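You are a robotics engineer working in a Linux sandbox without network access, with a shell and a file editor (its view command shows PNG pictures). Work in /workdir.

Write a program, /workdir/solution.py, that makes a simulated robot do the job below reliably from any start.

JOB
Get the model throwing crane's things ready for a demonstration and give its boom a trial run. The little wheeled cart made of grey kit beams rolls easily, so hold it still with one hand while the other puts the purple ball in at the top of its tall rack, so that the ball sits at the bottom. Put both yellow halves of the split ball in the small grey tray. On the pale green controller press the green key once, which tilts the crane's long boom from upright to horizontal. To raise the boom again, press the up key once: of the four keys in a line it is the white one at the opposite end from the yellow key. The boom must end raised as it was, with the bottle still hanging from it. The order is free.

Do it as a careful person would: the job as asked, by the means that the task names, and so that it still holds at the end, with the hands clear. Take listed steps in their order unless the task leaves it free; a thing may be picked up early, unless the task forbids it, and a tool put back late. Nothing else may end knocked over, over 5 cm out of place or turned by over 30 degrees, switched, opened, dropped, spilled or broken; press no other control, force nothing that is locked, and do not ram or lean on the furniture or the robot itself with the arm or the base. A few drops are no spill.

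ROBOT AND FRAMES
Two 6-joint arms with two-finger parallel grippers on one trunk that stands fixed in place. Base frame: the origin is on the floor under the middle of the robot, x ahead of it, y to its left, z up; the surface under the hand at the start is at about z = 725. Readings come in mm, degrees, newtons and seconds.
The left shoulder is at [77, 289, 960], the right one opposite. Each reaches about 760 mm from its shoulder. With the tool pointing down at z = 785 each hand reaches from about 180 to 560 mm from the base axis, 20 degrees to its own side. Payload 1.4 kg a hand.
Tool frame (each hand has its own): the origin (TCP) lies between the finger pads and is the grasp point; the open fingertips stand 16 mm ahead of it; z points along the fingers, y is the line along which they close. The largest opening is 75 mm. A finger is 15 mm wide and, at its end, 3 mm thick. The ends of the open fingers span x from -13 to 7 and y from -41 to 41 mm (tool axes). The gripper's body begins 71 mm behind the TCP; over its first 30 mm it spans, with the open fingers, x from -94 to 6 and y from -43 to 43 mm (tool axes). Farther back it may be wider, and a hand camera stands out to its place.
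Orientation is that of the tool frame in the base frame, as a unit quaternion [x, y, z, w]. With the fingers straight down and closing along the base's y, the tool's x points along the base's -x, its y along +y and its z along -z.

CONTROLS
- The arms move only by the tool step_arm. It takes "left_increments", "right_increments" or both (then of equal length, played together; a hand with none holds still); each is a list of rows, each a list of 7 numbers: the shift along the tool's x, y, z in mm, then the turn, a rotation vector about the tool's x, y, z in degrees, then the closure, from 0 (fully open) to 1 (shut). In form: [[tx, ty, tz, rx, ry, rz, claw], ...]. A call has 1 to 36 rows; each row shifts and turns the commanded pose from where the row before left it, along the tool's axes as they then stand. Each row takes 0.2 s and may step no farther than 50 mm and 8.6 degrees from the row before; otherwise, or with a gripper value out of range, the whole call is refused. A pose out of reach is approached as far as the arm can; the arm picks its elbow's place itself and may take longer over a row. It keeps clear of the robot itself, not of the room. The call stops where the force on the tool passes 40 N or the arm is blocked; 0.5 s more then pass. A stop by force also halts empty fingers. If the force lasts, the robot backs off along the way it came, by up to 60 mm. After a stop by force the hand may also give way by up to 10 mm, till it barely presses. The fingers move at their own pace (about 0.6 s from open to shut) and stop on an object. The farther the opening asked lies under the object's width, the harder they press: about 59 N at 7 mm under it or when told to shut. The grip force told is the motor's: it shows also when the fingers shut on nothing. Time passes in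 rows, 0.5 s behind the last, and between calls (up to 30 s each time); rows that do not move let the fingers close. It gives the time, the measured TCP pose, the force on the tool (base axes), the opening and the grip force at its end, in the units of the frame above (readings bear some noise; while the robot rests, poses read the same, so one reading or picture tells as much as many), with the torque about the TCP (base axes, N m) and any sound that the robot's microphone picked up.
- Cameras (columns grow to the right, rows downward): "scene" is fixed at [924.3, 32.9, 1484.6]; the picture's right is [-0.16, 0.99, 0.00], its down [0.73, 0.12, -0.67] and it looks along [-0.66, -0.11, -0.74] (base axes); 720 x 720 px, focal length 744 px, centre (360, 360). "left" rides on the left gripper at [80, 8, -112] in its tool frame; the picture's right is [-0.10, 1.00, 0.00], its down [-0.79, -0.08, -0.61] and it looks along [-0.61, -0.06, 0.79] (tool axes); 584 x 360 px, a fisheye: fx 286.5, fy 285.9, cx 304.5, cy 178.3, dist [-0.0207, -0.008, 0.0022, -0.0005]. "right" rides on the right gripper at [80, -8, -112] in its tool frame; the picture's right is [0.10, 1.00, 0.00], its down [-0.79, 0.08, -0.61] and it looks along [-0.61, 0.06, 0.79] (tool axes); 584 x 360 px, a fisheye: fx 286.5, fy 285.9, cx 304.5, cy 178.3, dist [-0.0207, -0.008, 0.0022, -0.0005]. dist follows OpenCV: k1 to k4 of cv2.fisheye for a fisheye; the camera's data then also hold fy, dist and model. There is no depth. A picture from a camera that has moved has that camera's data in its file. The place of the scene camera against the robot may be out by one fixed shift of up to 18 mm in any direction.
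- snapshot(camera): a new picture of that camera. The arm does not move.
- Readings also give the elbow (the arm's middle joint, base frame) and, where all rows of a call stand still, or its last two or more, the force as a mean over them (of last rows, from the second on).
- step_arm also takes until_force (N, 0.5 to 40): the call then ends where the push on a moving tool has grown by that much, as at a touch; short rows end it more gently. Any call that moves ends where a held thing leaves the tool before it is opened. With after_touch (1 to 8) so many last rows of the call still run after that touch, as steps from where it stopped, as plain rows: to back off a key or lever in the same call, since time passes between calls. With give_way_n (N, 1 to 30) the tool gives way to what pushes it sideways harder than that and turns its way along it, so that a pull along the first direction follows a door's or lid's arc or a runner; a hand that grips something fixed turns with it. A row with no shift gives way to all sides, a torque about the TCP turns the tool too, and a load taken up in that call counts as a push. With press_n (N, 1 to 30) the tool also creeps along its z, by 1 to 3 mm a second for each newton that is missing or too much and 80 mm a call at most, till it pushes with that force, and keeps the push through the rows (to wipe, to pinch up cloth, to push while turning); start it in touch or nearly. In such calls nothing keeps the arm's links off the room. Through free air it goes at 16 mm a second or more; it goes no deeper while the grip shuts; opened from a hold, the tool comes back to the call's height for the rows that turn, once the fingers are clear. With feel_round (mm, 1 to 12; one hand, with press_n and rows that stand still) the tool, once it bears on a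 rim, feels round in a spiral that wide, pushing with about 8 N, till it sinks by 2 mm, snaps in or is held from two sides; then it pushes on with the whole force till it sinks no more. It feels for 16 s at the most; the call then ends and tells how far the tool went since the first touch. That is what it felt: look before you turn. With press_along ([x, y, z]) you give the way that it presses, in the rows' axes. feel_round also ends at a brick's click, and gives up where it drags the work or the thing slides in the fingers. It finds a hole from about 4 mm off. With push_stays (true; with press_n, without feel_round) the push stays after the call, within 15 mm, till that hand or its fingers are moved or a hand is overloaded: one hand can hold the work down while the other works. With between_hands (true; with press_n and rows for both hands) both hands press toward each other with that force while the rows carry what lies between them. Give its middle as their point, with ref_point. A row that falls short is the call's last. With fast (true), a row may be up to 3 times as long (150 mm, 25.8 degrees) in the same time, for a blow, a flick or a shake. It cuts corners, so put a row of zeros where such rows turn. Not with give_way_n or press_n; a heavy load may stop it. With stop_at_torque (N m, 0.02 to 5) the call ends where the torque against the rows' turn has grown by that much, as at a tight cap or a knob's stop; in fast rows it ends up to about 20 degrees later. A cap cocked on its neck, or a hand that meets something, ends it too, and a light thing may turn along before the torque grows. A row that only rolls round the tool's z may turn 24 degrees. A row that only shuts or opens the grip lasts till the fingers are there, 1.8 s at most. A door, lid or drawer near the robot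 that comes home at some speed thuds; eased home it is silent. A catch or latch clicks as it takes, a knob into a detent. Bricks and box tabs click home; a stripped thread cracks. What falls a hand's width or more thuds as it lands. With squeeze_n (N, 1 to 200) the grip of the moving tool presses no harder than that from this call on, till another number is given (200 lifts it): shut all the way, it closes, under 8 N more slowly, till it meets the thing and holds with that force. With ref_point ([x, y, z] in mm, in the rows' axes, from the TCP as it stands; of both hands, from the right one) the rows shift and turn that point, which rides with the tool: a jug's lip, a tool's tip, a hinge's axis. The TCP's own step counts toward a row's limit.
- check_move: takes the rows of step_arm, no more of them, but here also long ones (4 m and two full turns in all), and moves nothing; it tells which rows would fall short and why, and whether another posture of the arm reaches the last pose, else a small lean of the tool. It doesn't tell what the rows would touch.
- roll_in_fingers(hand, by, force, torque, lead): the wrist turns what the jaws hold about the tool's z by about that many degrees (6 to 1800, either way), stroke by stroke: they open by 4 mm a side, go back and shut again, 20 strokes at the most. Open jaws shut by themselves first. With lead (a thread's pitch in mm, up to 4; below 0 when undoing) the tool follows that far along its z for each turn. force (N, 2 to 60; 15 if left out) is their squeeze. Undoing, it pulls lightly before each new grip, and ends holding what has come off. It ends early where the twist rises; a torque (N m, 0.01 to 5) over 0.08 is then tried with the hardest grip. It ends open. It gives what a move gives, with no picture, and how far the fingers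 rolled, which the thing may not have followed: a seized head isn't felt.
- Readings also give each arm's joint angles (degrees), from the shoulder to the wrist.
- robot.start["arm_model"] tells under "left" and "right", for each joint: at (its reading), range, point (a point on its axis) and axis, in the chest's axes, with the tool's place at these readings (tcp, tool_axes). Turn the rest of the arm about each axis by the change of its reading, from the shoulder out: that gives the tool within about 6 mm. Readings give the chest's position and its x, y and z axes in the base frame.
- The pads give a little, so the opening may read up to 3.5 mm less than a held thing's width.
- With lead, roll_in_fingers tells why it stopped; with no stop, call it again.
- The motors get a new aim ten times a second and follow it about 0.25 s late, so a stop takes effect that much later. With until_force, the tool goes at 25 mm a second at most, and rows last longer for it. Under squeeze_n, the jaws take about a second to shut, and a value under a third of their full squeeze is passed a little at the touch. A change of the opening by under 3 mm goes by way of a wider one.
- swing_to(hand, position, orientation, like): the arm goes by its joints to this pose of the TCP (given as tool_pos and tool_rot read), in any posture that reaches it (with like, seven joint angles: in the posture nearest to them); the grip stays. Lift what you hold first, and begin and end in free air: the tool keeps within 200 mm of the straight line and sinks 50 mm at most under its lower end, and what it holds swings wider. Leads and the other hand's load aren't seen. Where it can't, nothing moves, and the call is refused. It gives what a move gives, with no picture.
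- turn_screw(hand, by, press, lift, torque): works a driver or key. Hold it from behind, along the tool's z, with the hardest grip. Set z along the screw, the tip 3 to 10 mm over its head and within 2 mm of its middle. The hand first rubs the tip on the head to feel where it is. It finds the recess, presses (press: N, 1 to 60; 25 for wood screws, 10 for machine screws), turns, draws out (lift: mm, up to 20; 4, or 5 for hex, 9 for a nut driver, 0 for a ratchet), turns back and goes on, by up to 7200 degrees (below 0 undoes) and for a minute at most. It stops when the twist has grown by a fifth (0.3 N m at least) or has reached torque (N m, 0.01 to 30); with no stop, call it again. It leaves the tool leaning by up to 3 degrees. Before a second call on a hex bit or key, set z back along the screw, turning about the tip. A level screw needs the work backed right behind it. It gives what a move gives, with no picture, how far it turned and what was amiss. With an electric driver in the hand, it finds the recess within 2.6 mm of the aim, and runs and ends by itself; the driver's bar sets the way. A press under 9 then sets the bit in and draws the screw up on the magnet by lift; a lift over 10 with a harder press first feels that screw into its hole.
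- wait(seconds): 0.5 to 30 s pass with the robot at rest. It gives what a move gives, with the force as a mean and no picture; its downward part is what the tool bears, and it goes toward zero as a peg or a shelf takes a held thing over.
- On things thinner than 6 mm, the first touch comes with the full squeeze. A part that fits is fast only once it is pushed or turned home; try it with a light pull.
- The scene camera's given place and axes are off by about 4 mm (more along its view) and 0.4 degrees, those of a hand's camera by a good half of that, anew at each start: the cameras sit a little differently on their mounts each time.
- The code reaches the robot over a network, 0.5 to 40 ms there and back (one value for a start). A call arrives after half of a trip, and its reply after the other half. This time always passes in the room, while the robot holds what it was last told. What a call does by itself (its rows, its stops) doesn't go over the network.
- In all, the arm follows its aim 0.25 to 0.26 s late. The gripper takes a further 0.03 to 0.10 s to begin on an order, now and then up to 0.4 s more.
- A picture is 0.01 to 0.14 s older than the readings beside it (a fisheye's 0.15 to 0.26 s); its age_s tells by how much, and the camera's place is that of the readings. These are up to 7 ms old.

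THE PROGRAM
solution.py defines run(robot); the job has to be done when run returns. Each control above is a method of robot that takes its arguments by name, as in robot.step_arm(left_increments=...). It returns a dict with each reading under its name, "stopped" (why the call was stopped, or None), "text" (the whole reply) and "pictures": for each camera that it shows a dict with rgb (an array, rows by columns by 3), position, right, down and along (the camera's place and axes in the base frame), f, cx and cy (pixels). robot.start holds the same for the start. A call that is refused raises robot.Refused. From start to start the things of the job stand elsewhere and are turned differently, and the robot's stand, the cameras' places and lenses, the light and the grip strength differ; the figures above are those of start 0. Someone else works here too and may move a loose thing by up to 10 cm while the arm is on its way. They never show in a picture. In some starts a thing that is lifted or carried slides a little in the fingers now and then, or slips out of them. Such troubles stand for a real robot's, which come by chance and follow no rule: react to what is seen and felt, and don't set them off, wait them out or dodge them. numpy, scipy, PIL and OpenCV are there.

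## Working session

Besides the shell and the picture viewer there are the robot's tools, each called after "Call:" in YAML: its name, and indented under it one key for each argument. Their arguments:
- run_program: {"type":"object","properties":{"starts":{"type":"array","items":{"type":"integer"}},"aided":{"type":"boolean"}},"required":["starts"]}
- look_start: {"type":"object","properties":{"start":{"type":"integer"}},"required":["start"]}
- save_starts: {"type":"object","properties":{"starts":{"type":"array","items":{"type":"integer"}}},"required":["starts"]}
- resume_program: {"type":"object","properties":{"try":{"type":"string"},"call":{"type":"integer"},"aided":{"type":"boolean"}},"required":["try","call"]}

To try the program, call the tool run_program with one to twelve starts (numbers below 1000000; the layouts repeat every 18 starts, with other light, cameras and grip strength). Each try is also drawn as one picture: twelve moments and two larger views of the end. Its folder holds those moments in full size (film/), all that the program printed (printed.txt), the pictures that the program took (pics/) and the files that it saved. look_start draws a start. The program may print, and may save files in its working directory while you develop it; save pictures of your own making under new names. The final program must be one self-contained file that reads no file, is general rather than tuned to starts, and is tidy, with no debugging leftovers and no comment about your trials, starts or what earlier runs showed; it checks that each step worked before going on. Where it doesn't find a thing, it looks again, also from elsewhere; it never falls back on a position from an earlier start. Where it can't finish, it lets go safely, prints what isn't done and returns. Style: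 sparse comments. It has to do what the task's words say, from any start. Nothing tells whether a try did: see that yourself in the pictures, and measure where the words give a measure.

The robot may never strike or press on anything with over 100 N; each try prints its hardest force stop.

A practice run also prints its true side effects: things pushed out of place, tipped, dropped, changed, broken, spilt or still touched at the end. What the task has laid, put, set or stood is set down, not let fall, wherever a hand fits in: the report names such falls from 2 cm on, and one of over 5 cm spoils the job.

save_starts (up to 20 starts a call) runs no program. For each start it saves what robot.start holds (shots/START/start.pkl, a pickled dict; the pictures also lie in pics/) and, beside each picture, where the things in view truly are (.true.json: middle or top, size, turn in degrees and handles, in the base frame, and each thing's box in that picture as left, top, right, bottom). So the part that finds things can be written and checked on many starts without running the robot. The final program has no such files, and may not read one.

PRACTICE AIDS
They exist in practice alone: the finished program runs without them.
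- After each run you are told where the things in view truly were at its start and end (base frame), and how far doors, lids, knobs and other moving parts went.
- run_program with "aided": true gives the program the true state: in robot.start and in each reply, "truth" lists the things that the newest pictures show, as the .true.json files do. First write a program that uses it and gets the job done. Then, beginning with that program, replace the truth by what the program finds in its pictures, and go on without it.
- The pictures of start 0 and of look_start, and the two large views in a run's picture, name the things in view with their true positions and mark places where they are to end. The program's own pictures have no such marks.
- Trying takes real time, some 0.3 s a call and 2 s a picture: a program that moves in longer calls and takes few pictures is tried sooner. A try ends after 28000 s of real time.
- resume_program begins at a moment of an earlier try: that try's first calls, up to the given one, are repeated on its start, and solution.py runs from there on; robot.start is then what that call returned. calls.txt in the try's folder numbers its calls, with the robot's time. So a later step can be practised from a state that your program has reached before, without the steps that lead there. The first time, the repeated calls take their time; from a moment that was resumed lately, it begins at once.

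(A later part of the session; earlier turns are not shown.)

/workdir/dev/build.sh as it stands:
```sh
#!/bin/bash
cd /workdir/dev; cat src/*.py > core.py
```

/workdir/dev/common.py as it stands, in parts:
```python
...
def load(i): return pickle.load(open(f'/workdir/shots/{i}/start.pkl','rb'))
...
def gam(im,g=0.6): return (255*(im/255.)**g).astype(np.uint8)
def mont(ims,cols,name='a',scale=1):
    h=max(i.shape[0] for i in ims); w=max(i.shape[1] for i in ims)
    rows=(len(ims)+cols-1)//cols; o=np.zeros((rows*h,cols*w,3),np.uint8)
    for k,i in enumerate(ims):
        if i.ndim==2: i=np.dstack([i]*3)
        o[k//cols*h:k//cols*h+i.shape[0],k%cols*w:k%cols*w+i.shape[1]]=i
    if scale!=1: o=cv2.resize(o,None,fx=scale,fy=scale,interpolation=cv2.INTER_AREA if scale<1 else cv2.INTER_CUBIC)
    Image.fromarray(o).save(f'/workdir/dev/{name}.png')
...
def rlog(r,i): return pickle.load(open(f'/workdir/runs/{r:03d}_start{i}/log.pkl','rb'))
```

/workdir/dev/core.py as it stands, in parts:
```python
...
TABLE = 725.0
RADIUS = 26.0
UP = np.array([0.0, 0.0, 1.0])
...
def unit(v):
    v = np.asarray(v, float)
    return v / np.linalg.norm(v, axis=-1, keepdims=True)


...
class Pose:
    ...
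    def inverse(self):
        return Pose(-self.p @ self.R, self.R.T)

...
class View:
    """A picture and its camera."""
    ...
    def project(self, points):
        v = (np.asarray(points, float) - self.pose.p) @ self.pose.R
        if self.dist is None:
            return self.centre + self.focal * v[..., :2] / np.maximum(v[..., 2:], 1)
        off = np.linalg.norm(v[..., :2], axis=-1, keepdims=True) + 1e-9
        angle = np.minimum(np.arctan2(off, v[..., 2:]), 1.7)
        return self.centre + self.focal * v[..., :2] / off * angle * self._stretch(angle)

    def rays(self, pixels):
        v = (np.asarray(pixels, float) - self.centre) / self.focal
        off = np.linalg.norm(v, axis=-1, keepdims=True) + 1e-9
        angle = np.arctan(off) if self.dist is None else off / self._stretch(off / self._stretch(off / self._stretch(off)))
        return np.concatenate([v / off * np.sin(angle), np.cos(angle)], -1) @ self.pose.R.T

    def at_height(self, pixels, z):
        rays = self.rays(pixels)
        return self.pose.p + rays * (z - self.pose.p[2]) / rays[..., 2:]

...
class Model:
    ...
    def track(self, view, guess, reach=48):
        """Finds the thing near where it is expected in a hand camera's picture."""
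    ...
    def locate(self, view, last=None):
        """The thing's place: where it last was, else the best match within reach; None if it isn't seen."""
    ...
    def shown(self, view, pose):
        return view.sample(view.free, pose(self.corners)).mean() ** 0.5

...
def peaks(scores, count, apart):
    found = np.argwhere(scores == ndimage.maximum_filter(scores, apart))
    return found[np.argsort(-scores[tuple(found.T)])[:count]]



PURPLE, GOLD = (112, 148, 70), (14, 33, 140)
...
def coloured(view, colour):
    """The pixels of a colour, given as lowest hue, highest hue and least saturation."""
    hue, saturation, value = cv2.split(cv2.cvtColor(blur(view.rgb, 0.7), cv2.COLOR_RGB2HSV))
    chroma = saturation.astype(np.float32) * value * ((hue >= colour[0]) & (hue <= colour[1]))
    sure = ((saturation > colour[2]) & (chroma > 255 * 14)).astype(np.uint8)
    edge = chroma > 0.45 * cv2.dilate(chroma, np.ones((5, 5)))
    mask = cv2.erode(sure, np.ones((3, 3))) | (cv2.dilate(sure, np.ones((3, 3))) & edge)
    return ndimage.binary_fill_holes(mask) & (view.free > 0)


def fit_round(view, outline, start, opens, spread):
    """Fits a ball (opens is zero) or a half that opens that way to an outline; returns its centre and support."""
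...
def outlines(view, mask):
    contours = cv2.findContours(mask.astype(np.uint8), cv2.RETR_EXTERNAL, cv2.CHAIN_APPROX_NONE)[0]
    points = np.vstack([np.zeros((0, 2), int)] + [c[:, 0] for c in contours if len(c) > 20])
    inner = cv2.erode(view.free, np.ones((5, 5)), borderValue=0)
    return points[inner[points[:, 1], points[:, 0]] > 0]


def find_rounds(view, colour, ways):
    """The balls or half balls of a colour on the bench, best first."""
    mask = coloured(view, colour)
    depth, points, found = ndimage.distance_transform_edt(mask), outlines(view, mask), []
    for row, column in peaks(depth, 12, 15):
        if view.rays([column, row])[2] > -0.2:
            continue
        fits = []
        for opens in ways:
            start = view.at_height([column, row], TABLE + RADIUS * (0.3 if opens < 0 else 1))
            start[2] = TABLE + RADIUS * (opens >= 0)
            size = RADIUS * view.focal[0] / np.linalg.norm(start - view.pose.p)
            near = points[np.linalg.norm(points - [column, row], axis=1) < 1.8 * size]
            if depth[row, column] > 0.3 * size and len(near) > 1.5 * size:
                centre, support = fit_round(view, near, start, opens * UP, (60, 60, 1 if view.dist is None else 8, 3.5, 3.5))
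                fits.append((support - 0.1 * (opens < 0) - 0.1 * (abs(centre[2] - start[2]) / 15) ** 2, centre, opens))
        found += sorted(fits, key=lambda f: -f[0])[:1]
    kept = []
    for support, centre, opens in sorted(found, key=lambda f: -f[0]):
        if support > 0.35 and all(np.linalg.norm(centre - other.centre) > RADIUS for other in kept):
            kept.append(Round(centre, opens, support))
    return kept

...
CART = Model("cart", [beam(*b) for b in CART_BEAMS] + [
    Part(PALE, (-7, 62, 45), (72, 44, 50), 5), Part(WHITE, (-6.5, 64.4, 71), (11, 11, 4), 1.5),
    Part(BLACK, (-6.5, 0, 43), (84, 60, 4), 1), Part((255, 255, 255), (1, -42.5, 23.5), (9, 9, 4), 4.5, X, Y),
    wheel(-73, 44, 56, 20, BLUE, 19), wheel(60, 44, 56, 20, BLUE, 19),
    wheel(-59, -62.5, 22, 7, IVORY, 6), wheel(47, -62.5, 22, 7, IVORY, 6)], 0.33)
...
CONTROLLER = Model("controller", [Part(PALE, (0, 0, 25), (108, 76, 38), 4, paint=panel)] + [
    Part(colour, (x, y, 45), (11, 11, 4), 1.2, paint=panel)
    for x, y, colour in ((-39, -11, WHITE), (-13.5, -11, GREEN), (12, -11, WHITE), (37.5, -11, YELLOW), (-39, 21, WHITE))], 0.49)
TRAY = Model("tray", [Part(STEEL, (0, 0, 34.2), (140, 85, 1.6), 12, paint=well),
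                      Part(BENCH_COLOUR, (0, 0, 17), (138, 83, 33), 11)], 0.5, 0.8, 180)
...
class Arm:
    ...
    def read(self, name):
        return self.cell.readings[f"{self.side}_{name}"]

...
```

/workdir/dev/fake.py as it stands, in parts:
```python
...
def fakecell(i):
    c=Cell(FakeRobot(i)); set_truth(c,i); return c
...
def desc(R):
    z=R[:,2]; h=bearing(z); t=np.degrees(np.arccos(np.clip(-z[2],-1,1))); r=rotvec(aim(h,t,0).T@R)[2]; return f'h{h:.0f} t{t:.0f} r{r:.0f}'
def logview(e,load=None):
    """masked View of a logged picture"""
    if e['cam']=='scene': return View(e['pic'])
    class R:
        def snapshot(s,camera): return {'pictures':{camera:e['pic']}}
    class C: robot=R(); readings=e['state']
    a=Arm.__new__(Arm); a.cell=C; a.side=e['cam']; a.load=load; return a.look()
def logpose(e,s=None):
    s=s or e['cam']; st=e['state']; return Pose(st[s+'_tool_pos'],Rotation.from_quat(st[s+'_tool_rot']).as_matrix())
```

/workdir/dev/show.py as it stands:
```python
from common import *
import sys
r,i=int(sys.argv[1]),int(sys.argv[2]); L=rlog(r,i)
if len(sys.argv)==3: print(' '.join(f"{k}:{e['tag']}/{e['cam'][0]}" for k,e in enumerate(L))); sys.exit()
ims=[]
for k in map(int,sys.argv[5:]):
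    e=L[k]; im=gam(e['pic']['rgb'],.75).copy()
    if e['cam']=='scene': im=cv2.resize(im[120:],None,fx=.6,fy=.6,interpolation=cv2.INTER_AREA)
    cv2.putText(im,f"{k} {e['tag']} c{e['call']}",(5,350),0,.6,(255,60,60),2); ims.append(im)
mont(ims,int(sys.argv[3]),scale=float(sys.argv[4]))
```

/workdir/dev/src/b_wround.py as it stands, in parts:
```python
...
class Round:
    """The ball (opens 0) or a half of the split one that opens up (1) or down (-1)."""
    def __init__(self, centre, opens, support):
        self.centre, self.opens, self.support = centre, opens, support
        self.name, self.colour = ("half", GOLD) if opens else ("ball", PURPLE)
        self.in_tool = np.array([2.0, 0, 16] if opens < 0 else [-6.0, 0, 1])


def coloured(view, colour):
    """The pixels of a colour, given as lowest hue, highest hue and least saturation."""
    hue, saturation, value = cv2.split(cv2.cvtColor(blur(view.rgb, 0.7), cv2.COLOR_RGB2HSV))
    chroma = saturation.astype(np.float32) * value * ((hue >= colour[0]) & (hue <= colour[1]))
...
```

```bash
cd /workdir/dev; python show.py 12 12 3 0.9 13 14 15 16 42 50 52 53 55
```

```text
(no output)
```

View /workdir/dev/a.png

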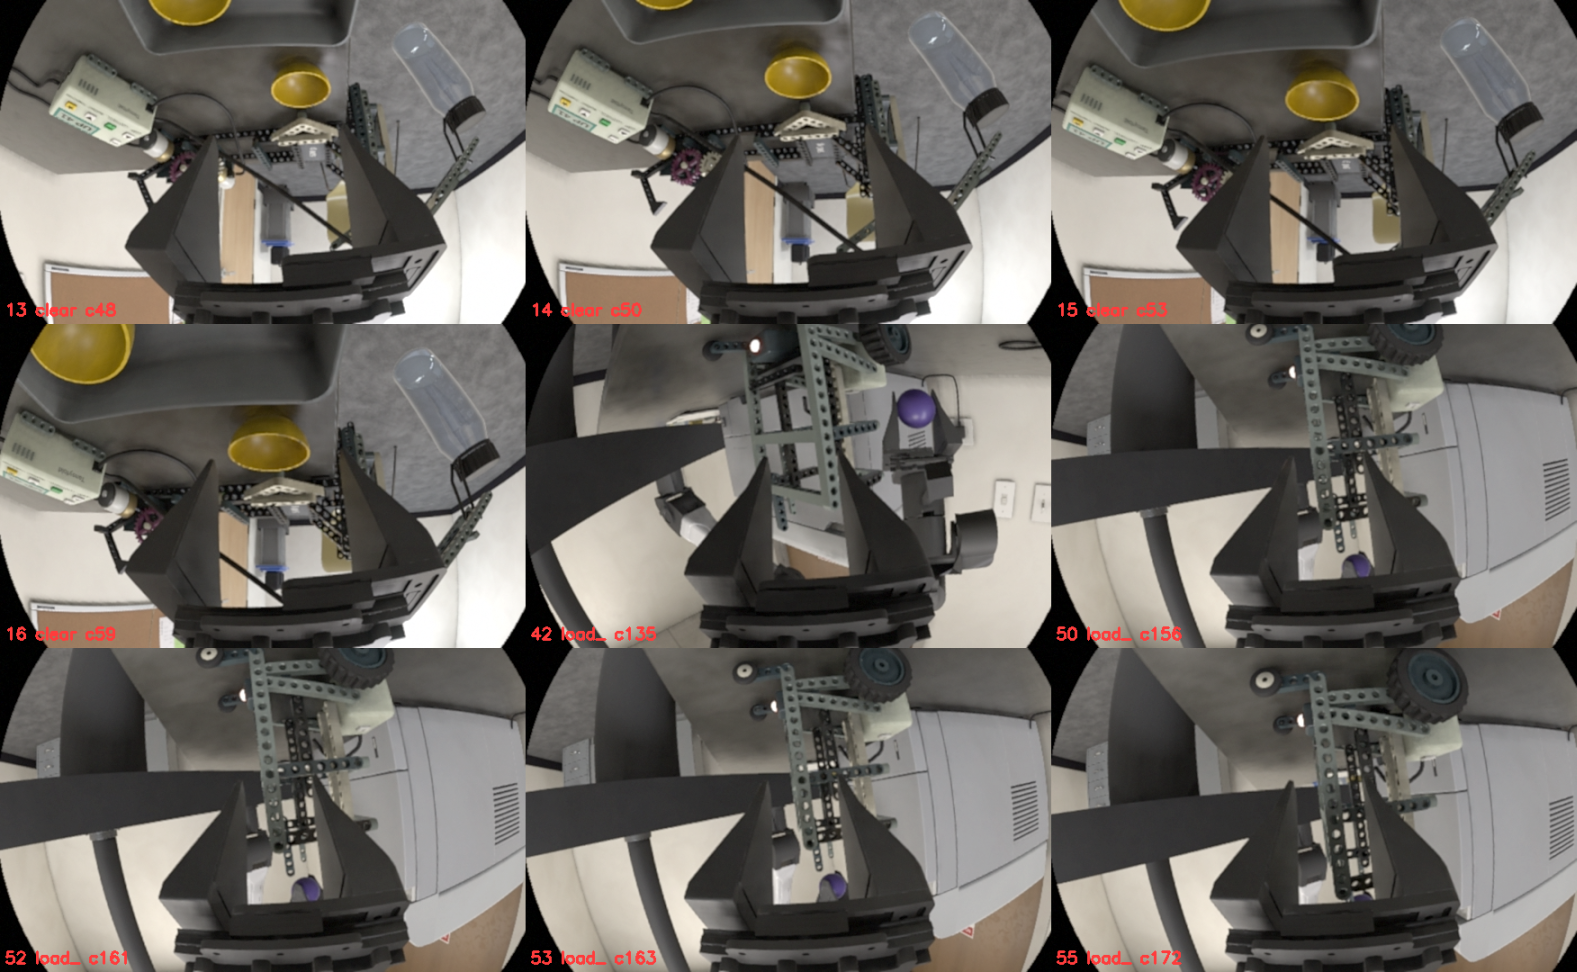

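```bash
cd /workdir/dev; cat > t20.py <<'E'
from fake import *
import sys,time
for i in map(int,sys.argv[1:]):
    c=fakecell(i); s=c.robot.start; sv=View(s['pictures']['scene']); t0=time.time()
    pl={}
    for m in (CART,TRAY,CONTROLLER):
        tr=c.places[m]; pl[m]=m.locate(sv,m.track(sv,tr,30)[0])
    err=np.mean([c.places[m].p-pl[m].p for m in (TRAY,CONTROLLER)],0)
    out=[]
    for arm in c.arms:
        v=logview(dict(cam=arm.side,pic=s['pictures'][arm.side],state=s))
        for m in pl:
            pose,match=m.track(v,pl[m])
            o=arm.pose.p-(pl[m]@pose.inverse())(arm.pose.p)
            out.append(f"{arm.side[0]}{m.name[:2]} {match:.2f} {m.shown(v,pose):.1f} {(o-err).round().astype(int)}")
    print(i,err[:2].round(),' | '.join(out),round(time.time()-t0),flush=True)
E
(timeout 550 python t20.py 0 1 2 3 4 5 6 7 8 > o1.txt & timeout 550 python t20.py 9 10 11 12 13 14 15 16 17 > o2.txt; wait); cat o1.txt o2.txt
```

```text
0 [0. 1.] lca 0.70 1.0 [-14 -17   0] | ltr 0.72 0.9 [27 -4 15] | lco 0.73 0.7 [-51 -19 -17] | rca 0.68 1.0 [-16  -5   3] | rtr 0.61 0.9 [21  2  6] | rco 0.59 0.5 [-25 -70 -38] 9
1 [3. 1.] lca 0.66 0.9 [-5 -8  7] | ltr 0.76 0.9 [12 -4 22] | lco 0.73 0.5 [-62 -26 -17] | rca 0.68 1.0 [-7 -4  3] | rtr 0.50 0.8 [ 15 -32  52] | rco 0.60 0.5 [-21 -61 -34] 9
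2 [-16. -12.] lca 0.66 0.8 [16  2 11] | ltr 0.75 1.0 [21  4 19] | lco 0.80 1.0 [-28  20  -9] | rca 0.74 1.0 [ 5 -7  1] | rtr 0.48 0.9 [12 -4 18] | rco 0.57 0.5 [-29 -74 -32] 9
3 [ 2. -5.] lca 0.60 1.0 [-3  7  5] | ltr 0.75 0.9 [17 -4  8] | lco 0.78 0.9 [-29  22   2] | rca 0.55 1.0 [-10  -1   0] | rtr 0.36 1.0 [17 -4 25] | rco 0.00 0.0 [-2  5  0] 8
4 [-11.  -1.] lca 0.64 1.0 [  1 -12   7] | ltr 0.76 0.9 [ 8  2 16] | lco 0.76 0.8 [-21  13 -11] | rca 0.59 0.9 [  2 -19   1] | rtr 0.47 1.0 [11 -9  7] | rco 0.00 0.1 [11  1  0] 7
5 [-4. -0.] lca 0.61 1.0 [-9 -3  2] | ltr 0.76 0.9 [-15   8  -1] | lco 0.76 0.8 [ -4   4 -18] | rca 0.60 1.0 [-15  -4   0] | rtr 0.51 1.0 [-7 -1 -2] | rco 0.00 0.0 [4 0 0] 8
6 [-5. -6.] lca 0.69 1.0 [-15 -11   2] | ltr 0.69 1.0 [31 -4 14] | lco 0.77 0.9 [-25  10   1] | rca 0.61 0.9 [-18  -5   2] | rtr 0.56 1.0 [23 -6 -4] | rco 0.00 0.1 [5 6 0] 8
7 [ 2. -2.] lca 0.68 1.0 [ 0 -5 11] | ltr 0.75 1.0 [ 4 -6 15] | lco 0.78 0.9 [-31  -4  12] | rca 0.67 1.0 [ 4  6 -1] | rtr 0.65 1.0 [20 -5  5] | rco 0.00 0.1 [-2  2  0] 8
8 [-2. -0.] lca 0.64 1.0 [ 0 -2  2] | ltr 0.75 0.9 [14  1 15] | lco 0.76 0.6 [-27   0 -15] | rca 0.73 1.0 [-8  3 -1] | rtr 0.57 0.9 [  8 -49  90] | rco 0.63 0.6 [-19 -47 -24] 8
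9 [-13.  12.] lca 0.68 1.0 [ 21 -10   2] | ltr 0.68 0.9 [23  1 21] | lco 0.78 0.9 [-26   5  -1] | rca 0.74 1.0 [27 -5 -4] | rtr 0.59 0.8 [ 17 -57 115] | rco 0.44 0.3 [54 55 41] 9
10 [-9. -2.] lca 0.53 0.8 [  5 -10   2] | ltr 0.74 0.9 [ 24 -17   0] | lco 0.68 0.9 [-24   8 -23] | rca 0.76 0.9 [-9 -5  2] | rtr 0.51 0.9 [  0 -51 119] | rco 0.47 0.9 [-34 108  38] 8
11 [-3. 18.] lca 0.59 0.8 [18 -7  2] | ltr 0.77 1.0 [ 21 -17  -2] | lco 0.71 0.7 [-52 -12 -42] | rca 0.72 1.0 [  8 -15   1] | rtr 0.45 0.9 [ 24 -31  13] | rco 0.38 0.5 [-26  54  26] 8
12 [34. 43.] lca 0.69 1.0 [-38 -13   7] | ltr 0.58 1.0 [ 1  4 35] | lco 0.80 1.0 [ 0 32 -5] | rca 0.67 1.0 [-44 -23  -1] | rtr 0.54 0.7 [ 12 -46  15] | rco 0.37 1.0 [  62 -105   44] 8
13 [10.  4.] lca 0.64 1.0 [-28  17   5] | ltr 0.75 0.9 [-17  -9  -7] | lco 0.68 0.5 [-11  11  15] | rca 0.69 0.9 [-32  14   3] | rtr 0.66 0.7 [-54 -44 116] | rco 0.65 0.5 [ -1 -63 -22] 9
14 [-10.   8.] lca 0.72 1.0 [  1 -11   3] | ltr 0.56 0.9 [ 30 -52   4] | lco 0.26 1.0 [79 72 35] | rca 0.74 1.0 [0 5 1] | rtr 0.63 0.7 [ 30 -13  35] | rco 0.58 0.6 [-27 -18 -11] 9
15 [15. 18.] lca 0.63 1.0 [-31 -36   7] | ltr 0.73 0.9 [-17 -13  16] | lco 0.81 0.1 [-21 -18 -25] | rca 0.74 1.0 [-28 -19   0] | rtr 0.70 0.8 [ -9 -10  30] | rco 0.64 0.5 [  3 -49 -14] 8
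16 [11. -1.] lca 0.64 0.9 [ -5 -10   1] | ltr 0.72 1.0 [21 -9 17] | lco 0.80 1.0 [-30  14  -8] | rca 0.74 1.0 [  4 -12   2] | rtr 0.32 0.9 [-3 -7 57] | rco 0.74 1.0 [-29   9   6] 7
17 [11. -5.] lca 0.71 1.0 [-12  11   3] | ltr 0.74 1.0 [-10  15  -3] | lco 0.77 0.9 [ 5 12  5] | rca 0.69 1.0 [-21  10   3] | rtr 0.50 0.8 [ 2 14  3] | rco 0.00 0.2 [32 25 55] 7
```

```bash
cd /workdir/dev; cat > t21.py <<'E'
from fake import *
L=rlog(12,12); ims=[]
def draw(im,v,c,col,up=1):
    a=np.radians(np.arange(0,360,6)); P=c+RADIUS*np.c_[np.cos(a),np.sin(a),0*a]
    for p in v.project(P): cv2.circle(im,tuple((p*4+1.5).round().astype(int)),1,col,-1)
    d=unit(c-v.pose.p); u=unit(np.cross(d,UP)); w=np.cross(d,u); P=c+RADIUS*(np.outer(np.cos(a),u)+np.outer(np.sin(a),w)); P=P[P[:,2]<c[2]]
    for p in v.project(P): cv2.circle(im,tuple((p*4+1.5).round().astype(int)),1,col,-1)
for k in (15,16,21,26):
    e=L[k]; v=logview(e); im=cv2.resize(gam(v.rgb,.75),None,fx=4,fy=4,interpolation=cv2.INTER_CUBIC)
    m=coloured(v,GOLD)
    for p in outlines(v,m): cv2.circle(im,tuple((p*4+1.5).astype(int)),1,(0,255,0),-1)
    for r in find_rounds(v,GOLD,[1]): print(k,r.centre,r.support); draw(im,v,r.centre,(255,0,0))
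    c,s=fit_round(v,outlines(v,m),np.array([505,257.7,747.5]),UP,(6,6,4,3.5,3.5)); print('  tr',c,s, v.pose.p, desc(logpose(e).R)); draw(im,v,c,(0,0,255))
    ims.append(im[200:700,900:1500])
mont(ims,2)
E
python t21.py
```

```text
15 [505.  257.8 747.6] 0.6723864557114172
15 [458.3 138.8 750.1] 0.355154108167384
  tr [505.  257.8 747.6] 0.6816432302229752 [382.8 170.7 851.1] h39 t31 r-1
16 [494.2 243.8 754.6] 0.42486683538247294
16 [461.3 137.1 749.1] 0.3748299718043873
  tr [504.8 255.8 747.8] 0.5158667070180231 [389.9 175.  825.7] h40 t30 r0
21 [489.9 238.6 758.6] 0.425818444774458
  tr [507.2 256.9 747. ] 0.6515230926053655 [392.4 174.2 827.4] h39 t30 r-0
26 [488.  247.9 756.5] 0.41660005507926756
26 [461.  137.1 749.2] 0.35371977613786837
  tr [507.1 256.7 747.1] 0.655245551594444 [392.  173.4 826.4] h39 t31 r-0
```

View /workdir/dev/a.png

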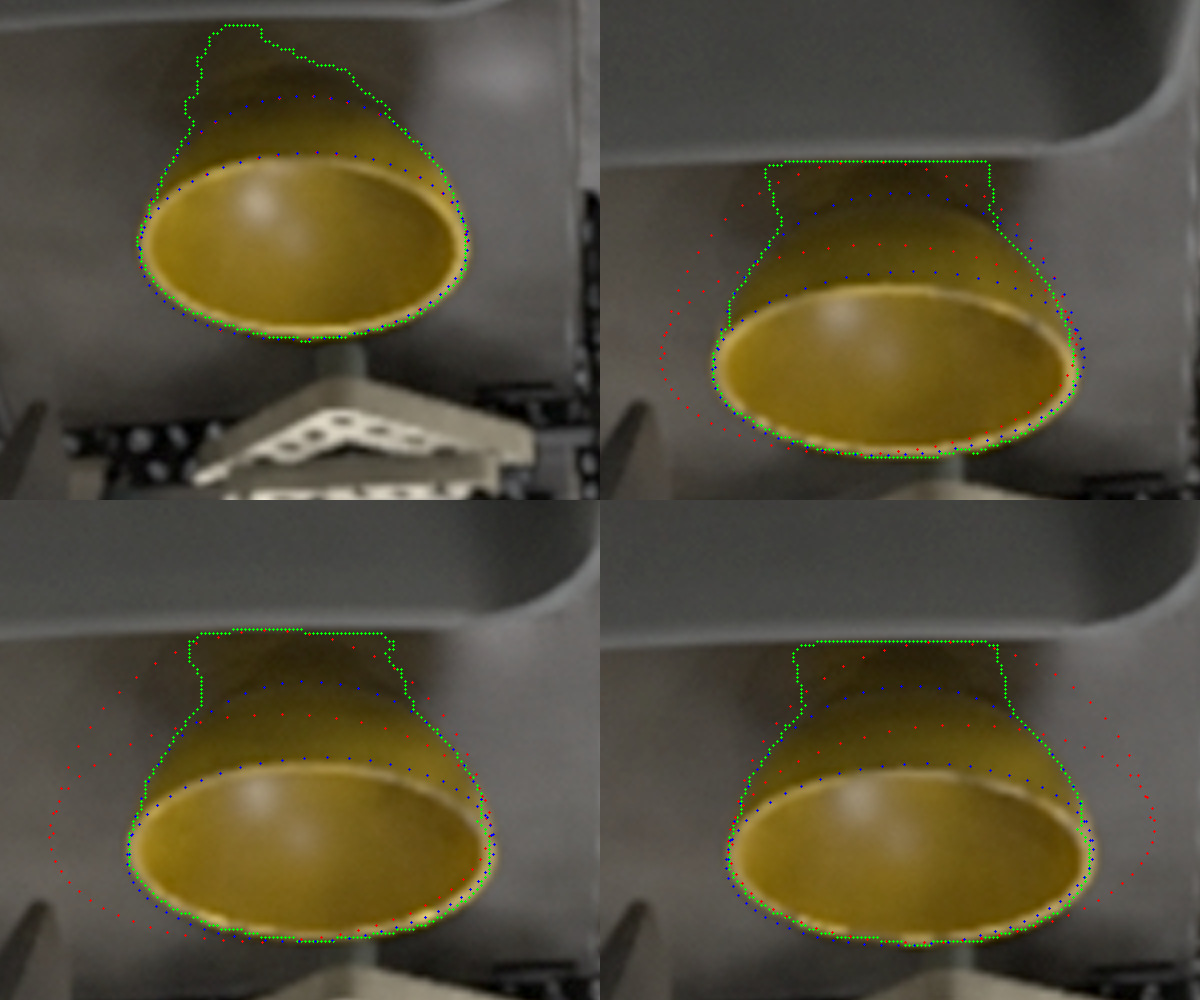

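```bash
cd /workdir/dev; python - <<'E'
import re
p='src/b_wround.py'; s=open(p).read()
s=s.replace("""    sure = ((saturation > colour[2]) & (chroma > 255 * 14)).astype(np.uint8)
""","""    least = np.maximum(255 * 14, 0.25 * cv2.dilate(chroma, np.ones((41, 41))))
    sure = ((saturation > colour[2]) & (chroma > least)).astype(np.uint8)
""")
old=s[s.index("def find_rounds"):s.index("    kept = []")]
new='''def find_rounds(view, colour, ways, expected=()):
    """The balls or half balls of a colour on the bench, best first."""
    mask = coloured(view, colour)
    depth, points, found = ndimage.distance_transform_edt(mask), outlines(view, mask), []
    starts = [(centre, opens) for centre in expected for opens in ways]
    for (row, column), opens in itertools.product(peaks(depth, 12, 15), ways):
        start = view.at_height([column, row], TABLE + RADIUS * (0.3 if opens < 0 else 1))
        size = RADIUS * view.focal[0] / np.linalg.norm(start - view.pose.p)
        if view.rays([column, row])[2] < -0.2 and depth[row, column] > 0.3 * size:
            starts.append((np.r_[start[:2], TABLE + RADIUS * (opens >= 0)], opens))
    for start, opens in starts:
        size = RADIUS * view.focal[0] / np.linalg.norm(start - view.pose.p)
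        near = points[np.linalg.norm(points - view.project(start + 0.3 * RADIUS * (opens < 0) * UP), axis=1) < 1.8 * size]
        if len(near) > 1.5 * size:
            centre, support = fit_round(view, near, start, opens * UP, (60, 60, 1 if view.dist is None else 8, 3.5, 3.5))
            found.append((support - 0.1 * (opens < 0) - 0.1 * (abs(centre[2] - start[2]) / 15) ** 2, centre, opens))
'''
s=s.replace(old,new); open(p,'w').write(s)
E
cp core.py core_old.py; ./build.sh; cat > t22.py <<'E'
from fake import *
import core_old
f=lambda rs:' '.join(f"{r.centre}{r.support:.2f}/{r.opens}" for r in rs)
for r,i,col,ks in ((12,12,GOLD,[2,4,5,6,7,11,13,14,15,16,21,26,31,36]),(12,2,GOLD,[2,3,4,7,9,10,11,12,14,15,16,20]),(12,12,PURPLE,[38,39,40,41]),(12,2,PURPLE,[23,24,25,26])):
    L=rlog(r,i)
    for k in ks:
        v=logview(L[k]); w=[1] if col is GOLD else [0]
        print(i,k,f(core_old.find_rounds(v,col,w)),'||',f(find_rounds(v,col,w)))
for i in range(18):
    v=View(load(i)['pictures']['scene']); a=core_old.find_rounds(v,GOLD,[1,-1])+core_old.find_rounds(v,PURPLE,[0]); b=find_rounds(v,GOLD,[1,-1])+find_rounds(v,PURPLE,[0])
    print(i,len(a),len(b),[(round(min(np.linalg.norm(x.centre-y.centre) for y in a),1),round(x.support,2),x.opens) for x in b])
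E
python t22.py | sed 's/np.float64//g'
```

```text
12 2 [498.6  45.7 752. ]0.93/1 || [498.7  45.7 752. ]0.93/1
12 4 [498.5  45.6 752.3]0.93/1 || [498.6  45.5 752.2]0.93/1
12 5 [499.9  47.5 751.1]0.92/1 || [499.9  47.4 751. ]0.92/1
12 6 [501.1  46.1 749.8]0.83/1 || [501.2  45.9 749.8]0.91/1
12 7 [501.1  42.  749.7]0.75/1 || [501.3  41.9 749.7]0.90/1
12 11 [458.3 141.8 758.1]0.88/1 [504.9 260.  757.1]0.78/1 || [458.2 141.8 758.2]0.92/1 [505.1 260.2 756.9]0.90/1
12 13 [504.1 260.3 749.4]0.67/1 [457.3 141.3 751.2]0.38/1 || [504.3 260.5 749.4]0.89/1 [456.8 141.2 751.8]0.37/1
12 14 [503.5 258.8 748.6]0.68/1 || [503.9 259.1 748.5]0.91/1
12 15 [505.  257.8 747.6]0.67/1 [458.3 138.8 750.1]0.36/1 || [504.8 257.6 747.8]0.82/1 [458.2 138.7 749.9]0.36/1
12 16 [494.2 243.8 754.6]0.42/1 [461.3 137.1 749.1]0.37/1 || [493.7 243.1 755.3]0.42/1 [461.1 137.  749. ]0.37/1
12 21 [489.9 238.6 758.6]0.43/1 || [507.3 256.9 746.8]0.67/1 [489.8 238.6 758.7]0.42/1
12 26 [488.  247.9 756.5]0.42/1 [461.  137.1 749.2]0.35/1 || [488.  247.9 756.5]0.42/1 [460.7 137.  749.3]0.35/1
12 31 [492.  241.5 756.5]0.42/1 [460.9 137.1 749.2]0.36/1 || [492.2 241.9 756.2]0.42/1 [460.6 137.1 749.2]0.36/1
12 36 [491.  240.1 757.9]0.43/1 [461.7 137.2 748.6]0.36/1 || [491.2 240.3 757.8]0.43/1 [461.3 137.2 748.8]0.36/1
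2 2 [537.5 151.9 753.9]0.83/1 || [538.4 152.8 753.5]0.91/1
2 3 [537.7 148.3 754.1]0.80/1 || [538.6 149.1 754. ]0.89/1
2 4 [539.6 150.4 754. ]0.81/1 || [539.7 150.5 754. ]0.80/1
2 7 [526.3 -67.5 754.4]0.88/1 [474.5  73.2 762. ]0.85/1 || [529.4 -69.2 752.9]0.87/1 [474.7  73.3 761.9]0.83/1
2 9 [542.6 -67.5 745.2]0.77/1 || [542.4 -68.2 745.5]0.88/1
2 10 [543.8 -68.  744.4]0.69/1 || [543.1 -70.  745.7]0.79/1
2 11 [543.3 -66.8 744.6]0.65/1 || [542.5 -69.6 746.3]0.73/1
2 12  || 
2 14 [542.7 -67.  745. ]0.76/1 || [542.2 -68.1 745.5]0.90/1
2 15 [543.7 -67.1 744. ]0.63/1 || [542.6 -68.9 745.5]0.62/1
2 16 [542.2 -65.4 745.5]0.56/1 || [542.2 -65.4 745.5]0.56/1
2 20 [440.1  16.  755.3]0.93/1 [476.8  65.2 754.7]0.74/1 || [440.4  16.1 755.1]0.89/1 [477.1  65.4 754.6]0.73/1
12 38 [ 494.1 -135.6  746.1]1.00/0 || [ 494.1 -135.6  746.1]1.00/0
12 39 [ 493.5 -134.2  745.6]1.00/0 || [ 493.5 -134.2  745.6]1.00/0
12 40 [ 496.2 -137.5  745.4]0.92/0 || [ 496.2 -137.5  745.4]0.92/0
12 41 [ 497.4 -138.7  744.7]0.85/0 || [ 497.4 -138.7  744.7]0.85/0
2 23 [ 593.5 -249.6  749.8]1.01/0 || [ 593.5 -249.6  749.8]1.01/0
2 24 [ 592.9 -248.8  748.7]1.00/0 || [ 592.9 -248.8  748.7]1.00/0
2 25 [ 592.8 -246.7  748.2]1.00/0 || [ 592.8 -246.7  748.2]1.00/0
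2 26 [ 593.3 -245.2  747.1]0.91/0 || [ 593.3 -245.2  747.1]0.91/0
0 3 5 [((0.3), (1.08), 1), ((0.3), (1.02), 1), ((28.6), (0.85), -1), ((28.8), (0.69), -1), ((0.0), (1.07), 0)]
1 3 5 [((0.4), (0.92), 1), ((0.7), (0.83), 1), ((31.1), (0.46), -1), ((31.3), (0.45), -1), ((0.0), (1.11), 0)]
2 3 5 [((0.5), (0.92), 1), ((0.5), (0.68), 1), ((30.1), (0.48), -1), ((30.5), (0.43), -1), ((0.0), (1.09), 0)]
3 3 5 [((0.2), (0.96), 1), ((0.8), (0.63), 1), ((32.1), (0.54), -1), ((30.8), (0.35), -1), ((0.0), (1.07), 0)]
4 3 5 [((0.8), (0.9), 1), ((0.1), (0.89), 1), ((30.3), (0.58), -1), ((29.9), (0.47), -1), ((0.0), (1.12), 0)]
5 3 5 [((0.0), (1.08), 1), ((0.0), (0.99), 1), ((28.3), (0.77), -1), ((26.8), (0.69), -1), ((0.0), (1.01), 0)]
6 3 5 [((0.2), (0.97), 1), ((0.1), (0.82), 1), ((28.9), (0.66), -1), ((29.2), (0.66), -1), ((0.0), (1.09), 0)]
7 3 5 [((0.3), (0.95), 1), ((0.5), (0.91), 1), ((32.4), (0.47), -1), ((31.9), (0.44), -1), ((0.0), (1.08), 0)]
8 3 5 [((0.0), (0.97), 1), ((0.4), (0.96), 1), ((32.2), (0.54), -1), ((31.1), (0.52), -1), ((0.0), (1.06), 0)]
9 3 5 [((1.3), (0.92), 1), ((0.1), (0.85), 1), ((30.4), (0.53), -1), ((30.8), (0.44), -1), ((0.0), (1.05), 0)]
10 3 5 [((0.1), (0.96), 1), ((0.1), (0.81), 1), ((28.8), (0.76), -1), ((30.0), (0.59), -1), ((0.0), (1.11), 0)]
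11 3 5 [((0.3), (0.85), 1), ((0.3), (0.74), 1), ((30.4), (0.52), -1), ((29.1), (0.51), -1), ((0.0), (1.1), 0)]
12 3 5 [((0.2), (1.09), 1), ((0.1), (1.0), 1), ((27.3), (0.77), -1), ((28.3), (0.71), -1), ((0.0), (1.03), 0)]
13 3 5 [((0.0), (0.95), 1), ((0.0), (0.87), 1), ((29.8), (0.66), -1), ((28.3), (0.52), -1), ((0.0), (1.01), 0)]
14 3 5 [((0.9), (0.91), 1), ((0.5), (0.81), 1), ((31.2), (0.4), -1), ((31.0), (0.38), -1), ((0.0), (1.09), 0)]
15 3 5 [((0.2), (1.1), 1), ((0.1), (1.02), 1), ((28.2), (0.64), -1), ((27.3), (0.59), -1), ((0.0), (1.05), 0)]
16 3 5 [((0.1), (0.94), 1), ((0.6), (0.93), 1), ((31.0), (0.63), -1), ((30.2), (0.6), -1), ((0.0), (1.09), 0)]
17 3 5 [((0.0), (0.91), 1), ((0.0), (0.86), 1), ((30.2), (0.57), -1), ((28.5), (0.46), -1), ((0.0), (1.03), 0)]
```

```bash
cd /workdir/dev; python - <<'E'
p='src/b_wround.py'; s=open(p).read()
old=s[s.index("    kept = []"):]
new='''    kept = []
    for support, centre, opens in sorted(found, key=lambda f: -f[0]):
        ray = unit(centre - 0.35 * RADIUS * opens * UP - view.pose.p)
        if support > 0.35 and all(np.linalg.norm(np.cross(ray, other.middle - view.pose.p)) > 0.8 * RADIUS for other in kept):
            kept.append(Round(centre, opens, support))
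    return kept
'''
s=s.replace(old,new)
s=s.replace('''        self.in_tool = np.array([2.0, 0, 16] if opens < 0 else [-6.0, 0, 1])
''','''        self.in_tool = np.array([2.0, 0, 16] if opens < 0 else [-6.0, 0, 1])

    @property
    def middle(self):
        return self.centre - 0.35 * RADIUS * self.opens * UP
''')
open(p,'w').write(s)
E
./build.sh; cat > t21.py <<'E'
from fake import *
ims=[]
def draw(im,v,c,col,up=1):
    a=np.radians(np.arange(0,360,6)); P=c+RADIUS*np.c_[np.cos(a),np.sin(a),0*a]
    for p in v.project(P): cv2.circle(im,tuple((p*3+1).round().astype(int)),1,col,-1)
    d=unit(c-v.pose.p); u=unit(np.cross(d,UP)); w=np.cross(d,u); P=c+RADIUS*(np.outer(np.cos(a),u)+np.outer(np.sin(a),w)); P=P[P[:,2]<c[2]]
    for p in v.project(P): cv2.circle(im,tuple((p*3+1).round().astype(int)),1,col,-1)
for i,k,ex in ((2,9,(542,-68,745)),(2,11,(542,-68,745)),(2,12,(542,-68,745)),(2,15,(542,-68,745)),(2,16,(542,-68,745)),(12,16,(505,258,748))):
    e=rlog(12,i)[k]; v=logview(e); im=cv2.resize(gam(v.rgb,.75),None,fx=3,fy=3,interpolation=cv2.INTER_CUBIC)
    m=coloured(v,GOLD)
    for p in outlines(v,m): cv2.circle(im,tuple((p*3+1).astype(int)),1,(0,255,0),-1)
    for r in find_rounds(v,GOLD,[1],[np.array(ex,float)]): print(k,r.centre,r.support,v.pose.p, desc(logpose(e).R)); draw(im,v,r.centre,(255,0,0))
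    ims.append(im[50:650,600:1200])
mont(ims,3,scale=.8)
E
python t21.py
```

```text
9 [542.4 -68.1 745.3] 0.9045223737241798 [ 495.3 -171.5  927.1] h51 t16 r-20
11 [542.5 -69.3 745.8] 0.7507460981096779 [ 503.3 -177.6  888.3] h51 t15 r-20
12 [542.1 -64.5 744.8] 0.6244339084880036 [ 502.2 -174.9  857.6] h51 t16 r-20
15 [542.7 -68.8 745.2] 0.6435564847074877 [ 499.4 -178.   883.4] h51 t16 r-20
16 [542.5 -65.1 745.1] 0.6080798618430338 [ 501.  -175.3  854.2] h53 t15 r-18
16 [507.3 256.7 747. ] 0.6608689820159719 [389.9 175.  825.7] h40 t30 r0
16 [461.1 137.  749. ] 0.37194527602936117 [389.9 175.  825.7] h40 t30 r0
```

View /workdir/dev/a.png

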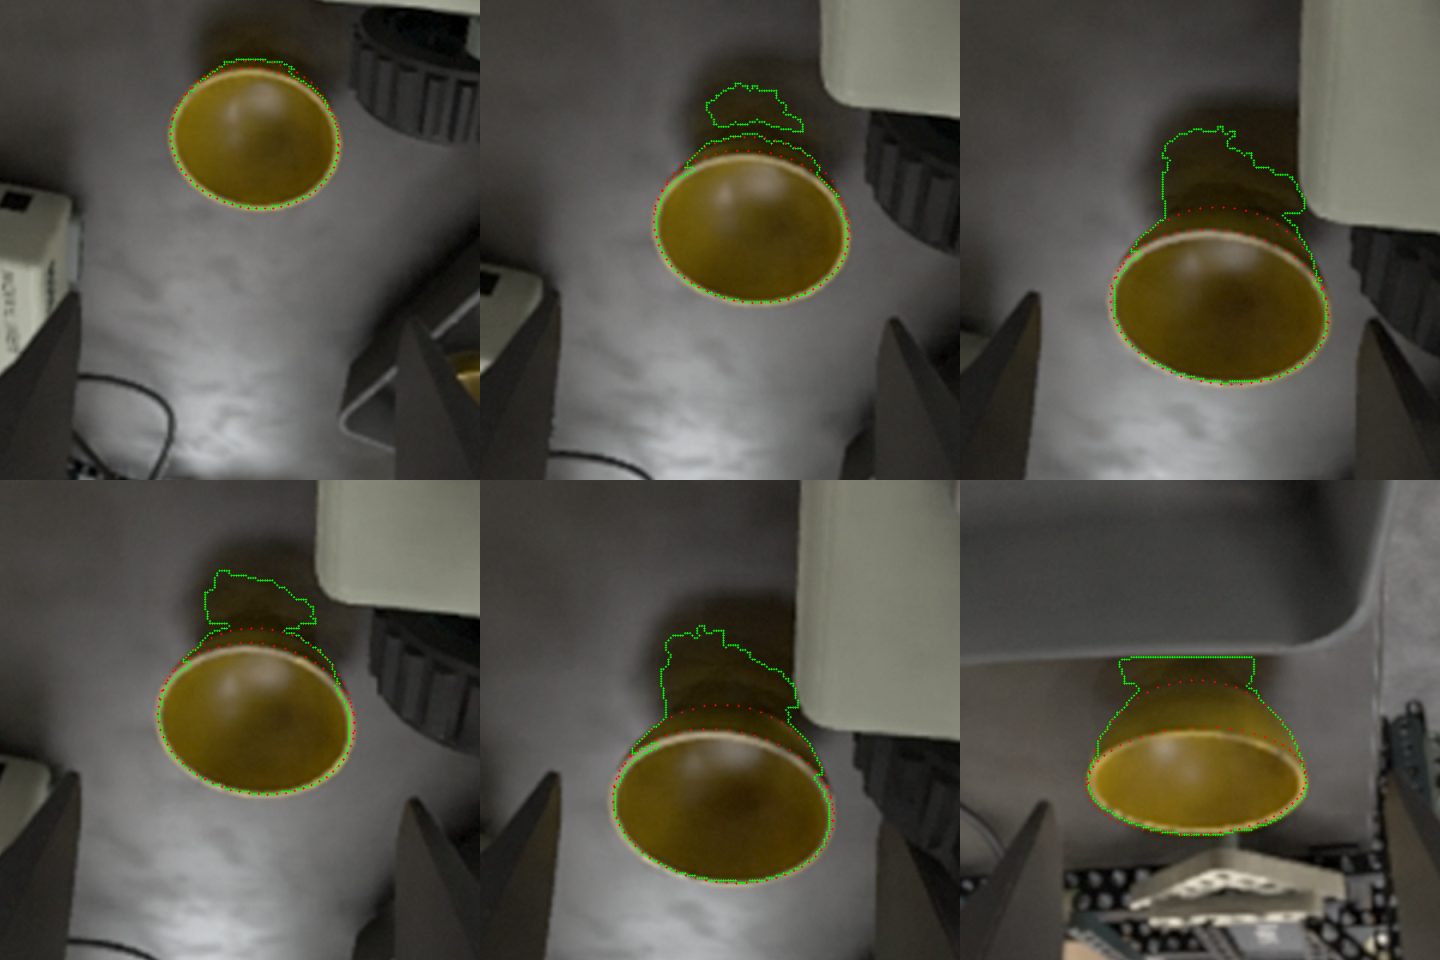

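```bash
cd /workdir; cat dev/x3.py; cat runs/008_start1/out.txt | cut -c1-220; ls runs/008_start1; cat dev/calls.py
```

```text
from fake import *
import harness
def run(robot):
    c=Cell(robot); set_truth(c,harness.which(robot)); L,R=c.left,c.right
    def look(arm,tag): robot.tag=tag; return arm.look()
    def st(arm,tag): print(len(robot.calls),tag,c.readings['clock'],arm.pose.p,'cmd-',arm.command.p-arm.pose.p,'F',arm.read('force'))
    q,_=R.kin.solve(np.array([[230,-200,1010.]]),aim(15,0,0)[None],R.joints); R.travel(q[0],c.obstacles(R))
    L.grip(0); ctl=c.controller
    profiles=[(2,15,1),(6,5,1),(10,3,1),(15,2,2),(8,5,0),(6,4,0),(10,4,1),None,None]
    for key in (GREEN_KEY,UP_KEY):
        _,(above,press),q=L.choose(key_options(L,c.controller(key)),c.obstacles(L,('crane',))+crane_boxes(c.controller)[1:],0); print(desc(press.R))
        L.travel(q[0],c.obstacles(L))
        for h in (22,8):
            ctl,s=CONTROLLER.track(look(L,'key'),ctl); print('ctl',s,ctl(key)-c.controller(key),rotvec(ctl.R@c.controller.R.T))
            L.move(placed(press.R,ctl(key+h*UP),FINGERTIP),within=1.5); st(L,'over')
        for k,pr in enumerate(profiles):
            if k: L.move(placed(press.R,ctl(key+8*UP),FINGERTIP),within=1.5)
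            st(L,'over'); d=-UP@L.command.R
            if pr:
                s,n,hold=pr; rows=[[*(d*s),0,0,0,1]]*n+[[0]*6+[1]]*hold+[[*(-d*(s*n+20)/2),0,0,0,1]]*2
                c.step(left_increments=[list(map(float,r)) for r in rows]); L.command=L.command.shifted(20*UP)
            else:
                rows=[[*(d*5),0,0,0,1]]*9+[[*(-d*20),0,0,0,1]]*2
                c.step(left_increments=[list(map(float,r)) for r in rows],until_force=(4,6)[k%2],after_touch=2); c.wait(1); L.command=Pose(L.pose.p,L.command.R)
            print(pr,[l for l in robot.calls[-1 if pr else -2][2]['text'].split('\n') if not l.startswith(('left_','right_','chest','clock','left j','right j'))]); st(L,'end')
        L.move(above); look(L,'after')
h-27 t52 r90
ctl 0.42300140857696533 [-6.9 -4.9 20.7] [-3.5 -3.   1.9]
6 over 14.5 [654.9  -4.1 825.5] cmd- [ 1.5 -1.5 -3.1] F [-4.4, 4.2, 2.9]
ctl 0.4359748065471649 [-9.3 -8.9 18.6] [-3.4 -3.8  2.3]
9 over 18.8 [653.4  -9.6 809.5] cmd- [ 0.4 -1.5 -3.1] F [-4.5, 4.1, 2.8]
9 over 18.8 [653.4  -9.6 809.5] cmd- [ 0.4 -1.5 -3.1] F [-4.5, 4.1, 2.8]
  !! 10 None ['heard: click']
(2, 15, 1) ['heard: click']
10 end 22.9 [652.8  -9.  813.4] cmd- [ 1.  -2.1 13. ] F [3.1, -2.3, -3.5]
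13 over 27.1 [653.3  -9.7 809.6] cmd- [-1.6  1.  -9.2] F [0.1, 0.3, 2.1]
  !! 14 None ['heard: click, click']
(6, 5, 1) ['heard: click, click']
14 end 29.2 [649.1  -6.9 806.8] cmd- [ 2.6 -1.8 13.6] F [2.4, -1.5, -2.7]
18 over 34.4 [653.8  -9.2 808.5] cmd- [-0.9  1.1 -9.1] F [-0.4, -1.0, 1.4]
  !! 19 None ['heard: click']
(10, 3, 1) ['heard: click']
19 end 36.1 [651.8  -7.6 807.6] cmd- [ 1.1 -0.5 11.8] F [8.6, -5.3, -4.5]
24 over 42.7 [654.2  -9.7 809.5] cmd- [-1.8  0.8 -7.4] F [1.6, -0.1, 1.4]
  !! 25 None ['heard: click']
(15, 2, 2) ['heard: click']
25 end 44.4 [650.8  -8.2 810.5] cmd- [ 1.6 -0.7 11.6] F [8.4, -5.4, -3.8]
27 over 47.0 [652.8  -9.3 809. ] cmd- [ 1.2 -0.5 -3.5] F [-5.7, 3.5, 1.9]
  !! 28 None ['heard: click']
(8, 5, 0) ['heard: click']
28 end 48.9 [654.4  -8.7 816. ] cmd- [-0.4 -1.1  9.5] F [5.7, -2.7, -3.1]
32 over 54.4 [653.9  -9.7 808.6] cmd- [-2.3  1.8 -9.4] F [0.6, 0.3, 2.7]
  !! 33 None ['heard: click']
(6, 4, 0) ['heard: click']
33 end 56.1 [650.3  -7.7 807.1] cmd- [ 1.3 -0.2 12.1] F [7.2, -5.1, -3.9]
37 over 61.4 [652.8 -10.1 808.3] cmd- [-0.7  1.7 -7. ] F [1.2, -1.3, 1.3]
  !! 38 None ['heard: click, click, click, click']
(10, 4, 1) ['heard: click, click, click, click']
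38 end 63.3 [648.8  -7.  809. ] cmd- [ 3.3 -1.4 12.3] F [7.4, -4.7, -3.9]
40 over 65.9 [653.2  -9.4 809.7] cmd- [ 2.2 -1.  -3.7] F [-5.9, 3.5, 1.8]
None ['a touch in row 3; it went on from row 10']
42 end 69.4 [652.   -8.2 831.3] cmd- [0. 0. 0.] F [0.7, 0.6, -1.2]
44 over 72.4 [655.5 -11.9 815. ] cmd- [ -4.5   3.9 -23.4] F [-0.5, 0.5, 2.5]
None ['a touch in row 2; it went on from row 10']
46 end 75.7 [651.4  -8.1 841.1] cmd- [0. 0. 0.] F [-0.6, 1.2, -1.7]
h-9 t61 r90
ctl 0.41835471987724304 [-11.8  -9.2  19.1] [-4.3 -3.7  2.3]
53 over 85.3 [662.2   9.2 825.2] cmd- [ -5.5   3.1 -23.4] F [1.8, -0.8, 1.7]
ctl 0.40864190459251404 [-15.6  -7.4  19.1] [-6.1 -2.9  2.8]
56 over 89.4 [658.1  10.7 816.1] cmd- [ -4.8   3.2 -24.1] F [0.8, 0.7, 2.6]
56 over 89.4 [658.1  10.7 816.1] cmd- [ -4.8   3.2 -24.1] F [0.8, 0.7, 2.6]
(2, 15, 1) []
57 end 93.5 [656.1  14.5 816.2] cmd- [-2.8 -0.6 -4.2] F [3.1, -2.3, -3.3]
59 over 96.3 [659.5  11.  815.9] cmd- [ -6.1   2.  -25.7] F [-1.2, 1.0, 2.5]
(6, 5, 1) []
60 end 98.4 [656.2  13.  815.1] cmd- [-2.8 -0.  -4.9] F [1.6, -1.8, -3.6]
62 over 101.0 [660.5  10.1 820.4] cmd- [ -7.    2.7 -27.7] F [1.3, -1.1, 1.4]
(10, 3, 1) []
63 end 102.8 [656.6  12.4 818.5] cmd- [-3.1  0.4 -5.8] F [6.0, -5.4, -2.3]
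65 over 105.6 [660.8   9.4 817.9] cmd- [ -6.7   3.8 -26.6] F [0.8, 0.5, 0.6]
(15, 2, 2) []
66 end 107.3 [657.2  11.4 816.3] cmd- [-3.1  1.8 -5. ] F [2.7, -1.8, -4.4]
68 over 109.9 [660.9   9.3 821. ] cmd- [ -7.1   4.  -27.8] F [0.8, -0.8, 2.1]
(8, 5, 0) []
69 end 111.9 [655.8  12.9 818.9] cmd- [-2.   0.4 -5.7] F [10.1, -6.9, -4.7]
71 over 114.8 [659.8   9.8 816.9] cmd- [ -5.1   3.6 -26.6] F [-0.9, 0.1, 2.1]
(6, 4, 0) []
72 end 116.5 [657.   12.  814.4] cmd- [-2.3  1.4 -4.1] F [2.2, -1.5, -2.2]
74 over 119.1 [660.7   9.4 820.2] cmd- [ -6.9   4.4 -26.1] F [-0.7, -0.5, 1.9]
(10, 4, 1) []
75 end 121.0 [656.5  12.  821.1] cmd- [-2.7  1.8 -7. ] F [7.8, -5.6, -4.0]
76 over 122.3 [661.7   8.6 831.5] cmd- [ -4.5   3.1 -24.7] F [-5.4, 3.2, 2.0]
None ['a touch in row 4; it went on from row 10']
78 end 126.0 [661.1   9.9 850.5] cmd- [0. 0. 0.] F [4.3, -2.9, -2.3]
81 over 130.4 [656.8  11.8 807.2] cmd- [ -0.9   1.8 -16.1] F [-1.2, 0.5, 1.8]
None ['a touch in row 2; it went on from row 10']
83 end 133.7 [656.1  12.5 843.3] cmd- [0. 0. 0.] F [5.0, -2.9, -0.9]
real 205
calls.pkl
calls.txt
film
film.png
log.pkl
out.txt
pics
printed.txt
solution.py
import sys; sys.path.insert(0,'/workdir/dev')
from fake import *
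r,i,side=sys.argv[1],int(sys.argv[2]),sys.argv[3]; a,b=int(sys.argv[4]),int(sys.argv[5])
C=pickle.load(open(f'/workdir/runs/{int(r):03d}_start{i}/calls.pkl','rb'))
s=load(i%18); cmd=Pose(s[side+'_tool_pos'],Rotation.from_quat(s[side+'_tool_rot']).as_matrix())
for n,(name,kw,r) in enumerate(C,1):
    if name=='snapshot': continue
    rows=kw.get(side+'_increments',[])
    for row in rows: cmd=cmd@Pose(row[:3],turn(row[3:6]))
    P=Pose(r[side+'_tool_pos'],Rotation.from_quat(r[side+'_tool_rot']).as_matrix())
    if a<=n<=b: print(n,name[:4],len(rows),r['clock'],'cmd',cmd.p,'err',P.p-cmd.p,rotvec(P.R@cmd.R.T),'q',np.array(r[side+'_joint angles']),'F',r[side+'_force'],[l for l in r['text'].split('\n') if not l.startswith(('left_','right_','chest','clock','left j','right j'))])
```

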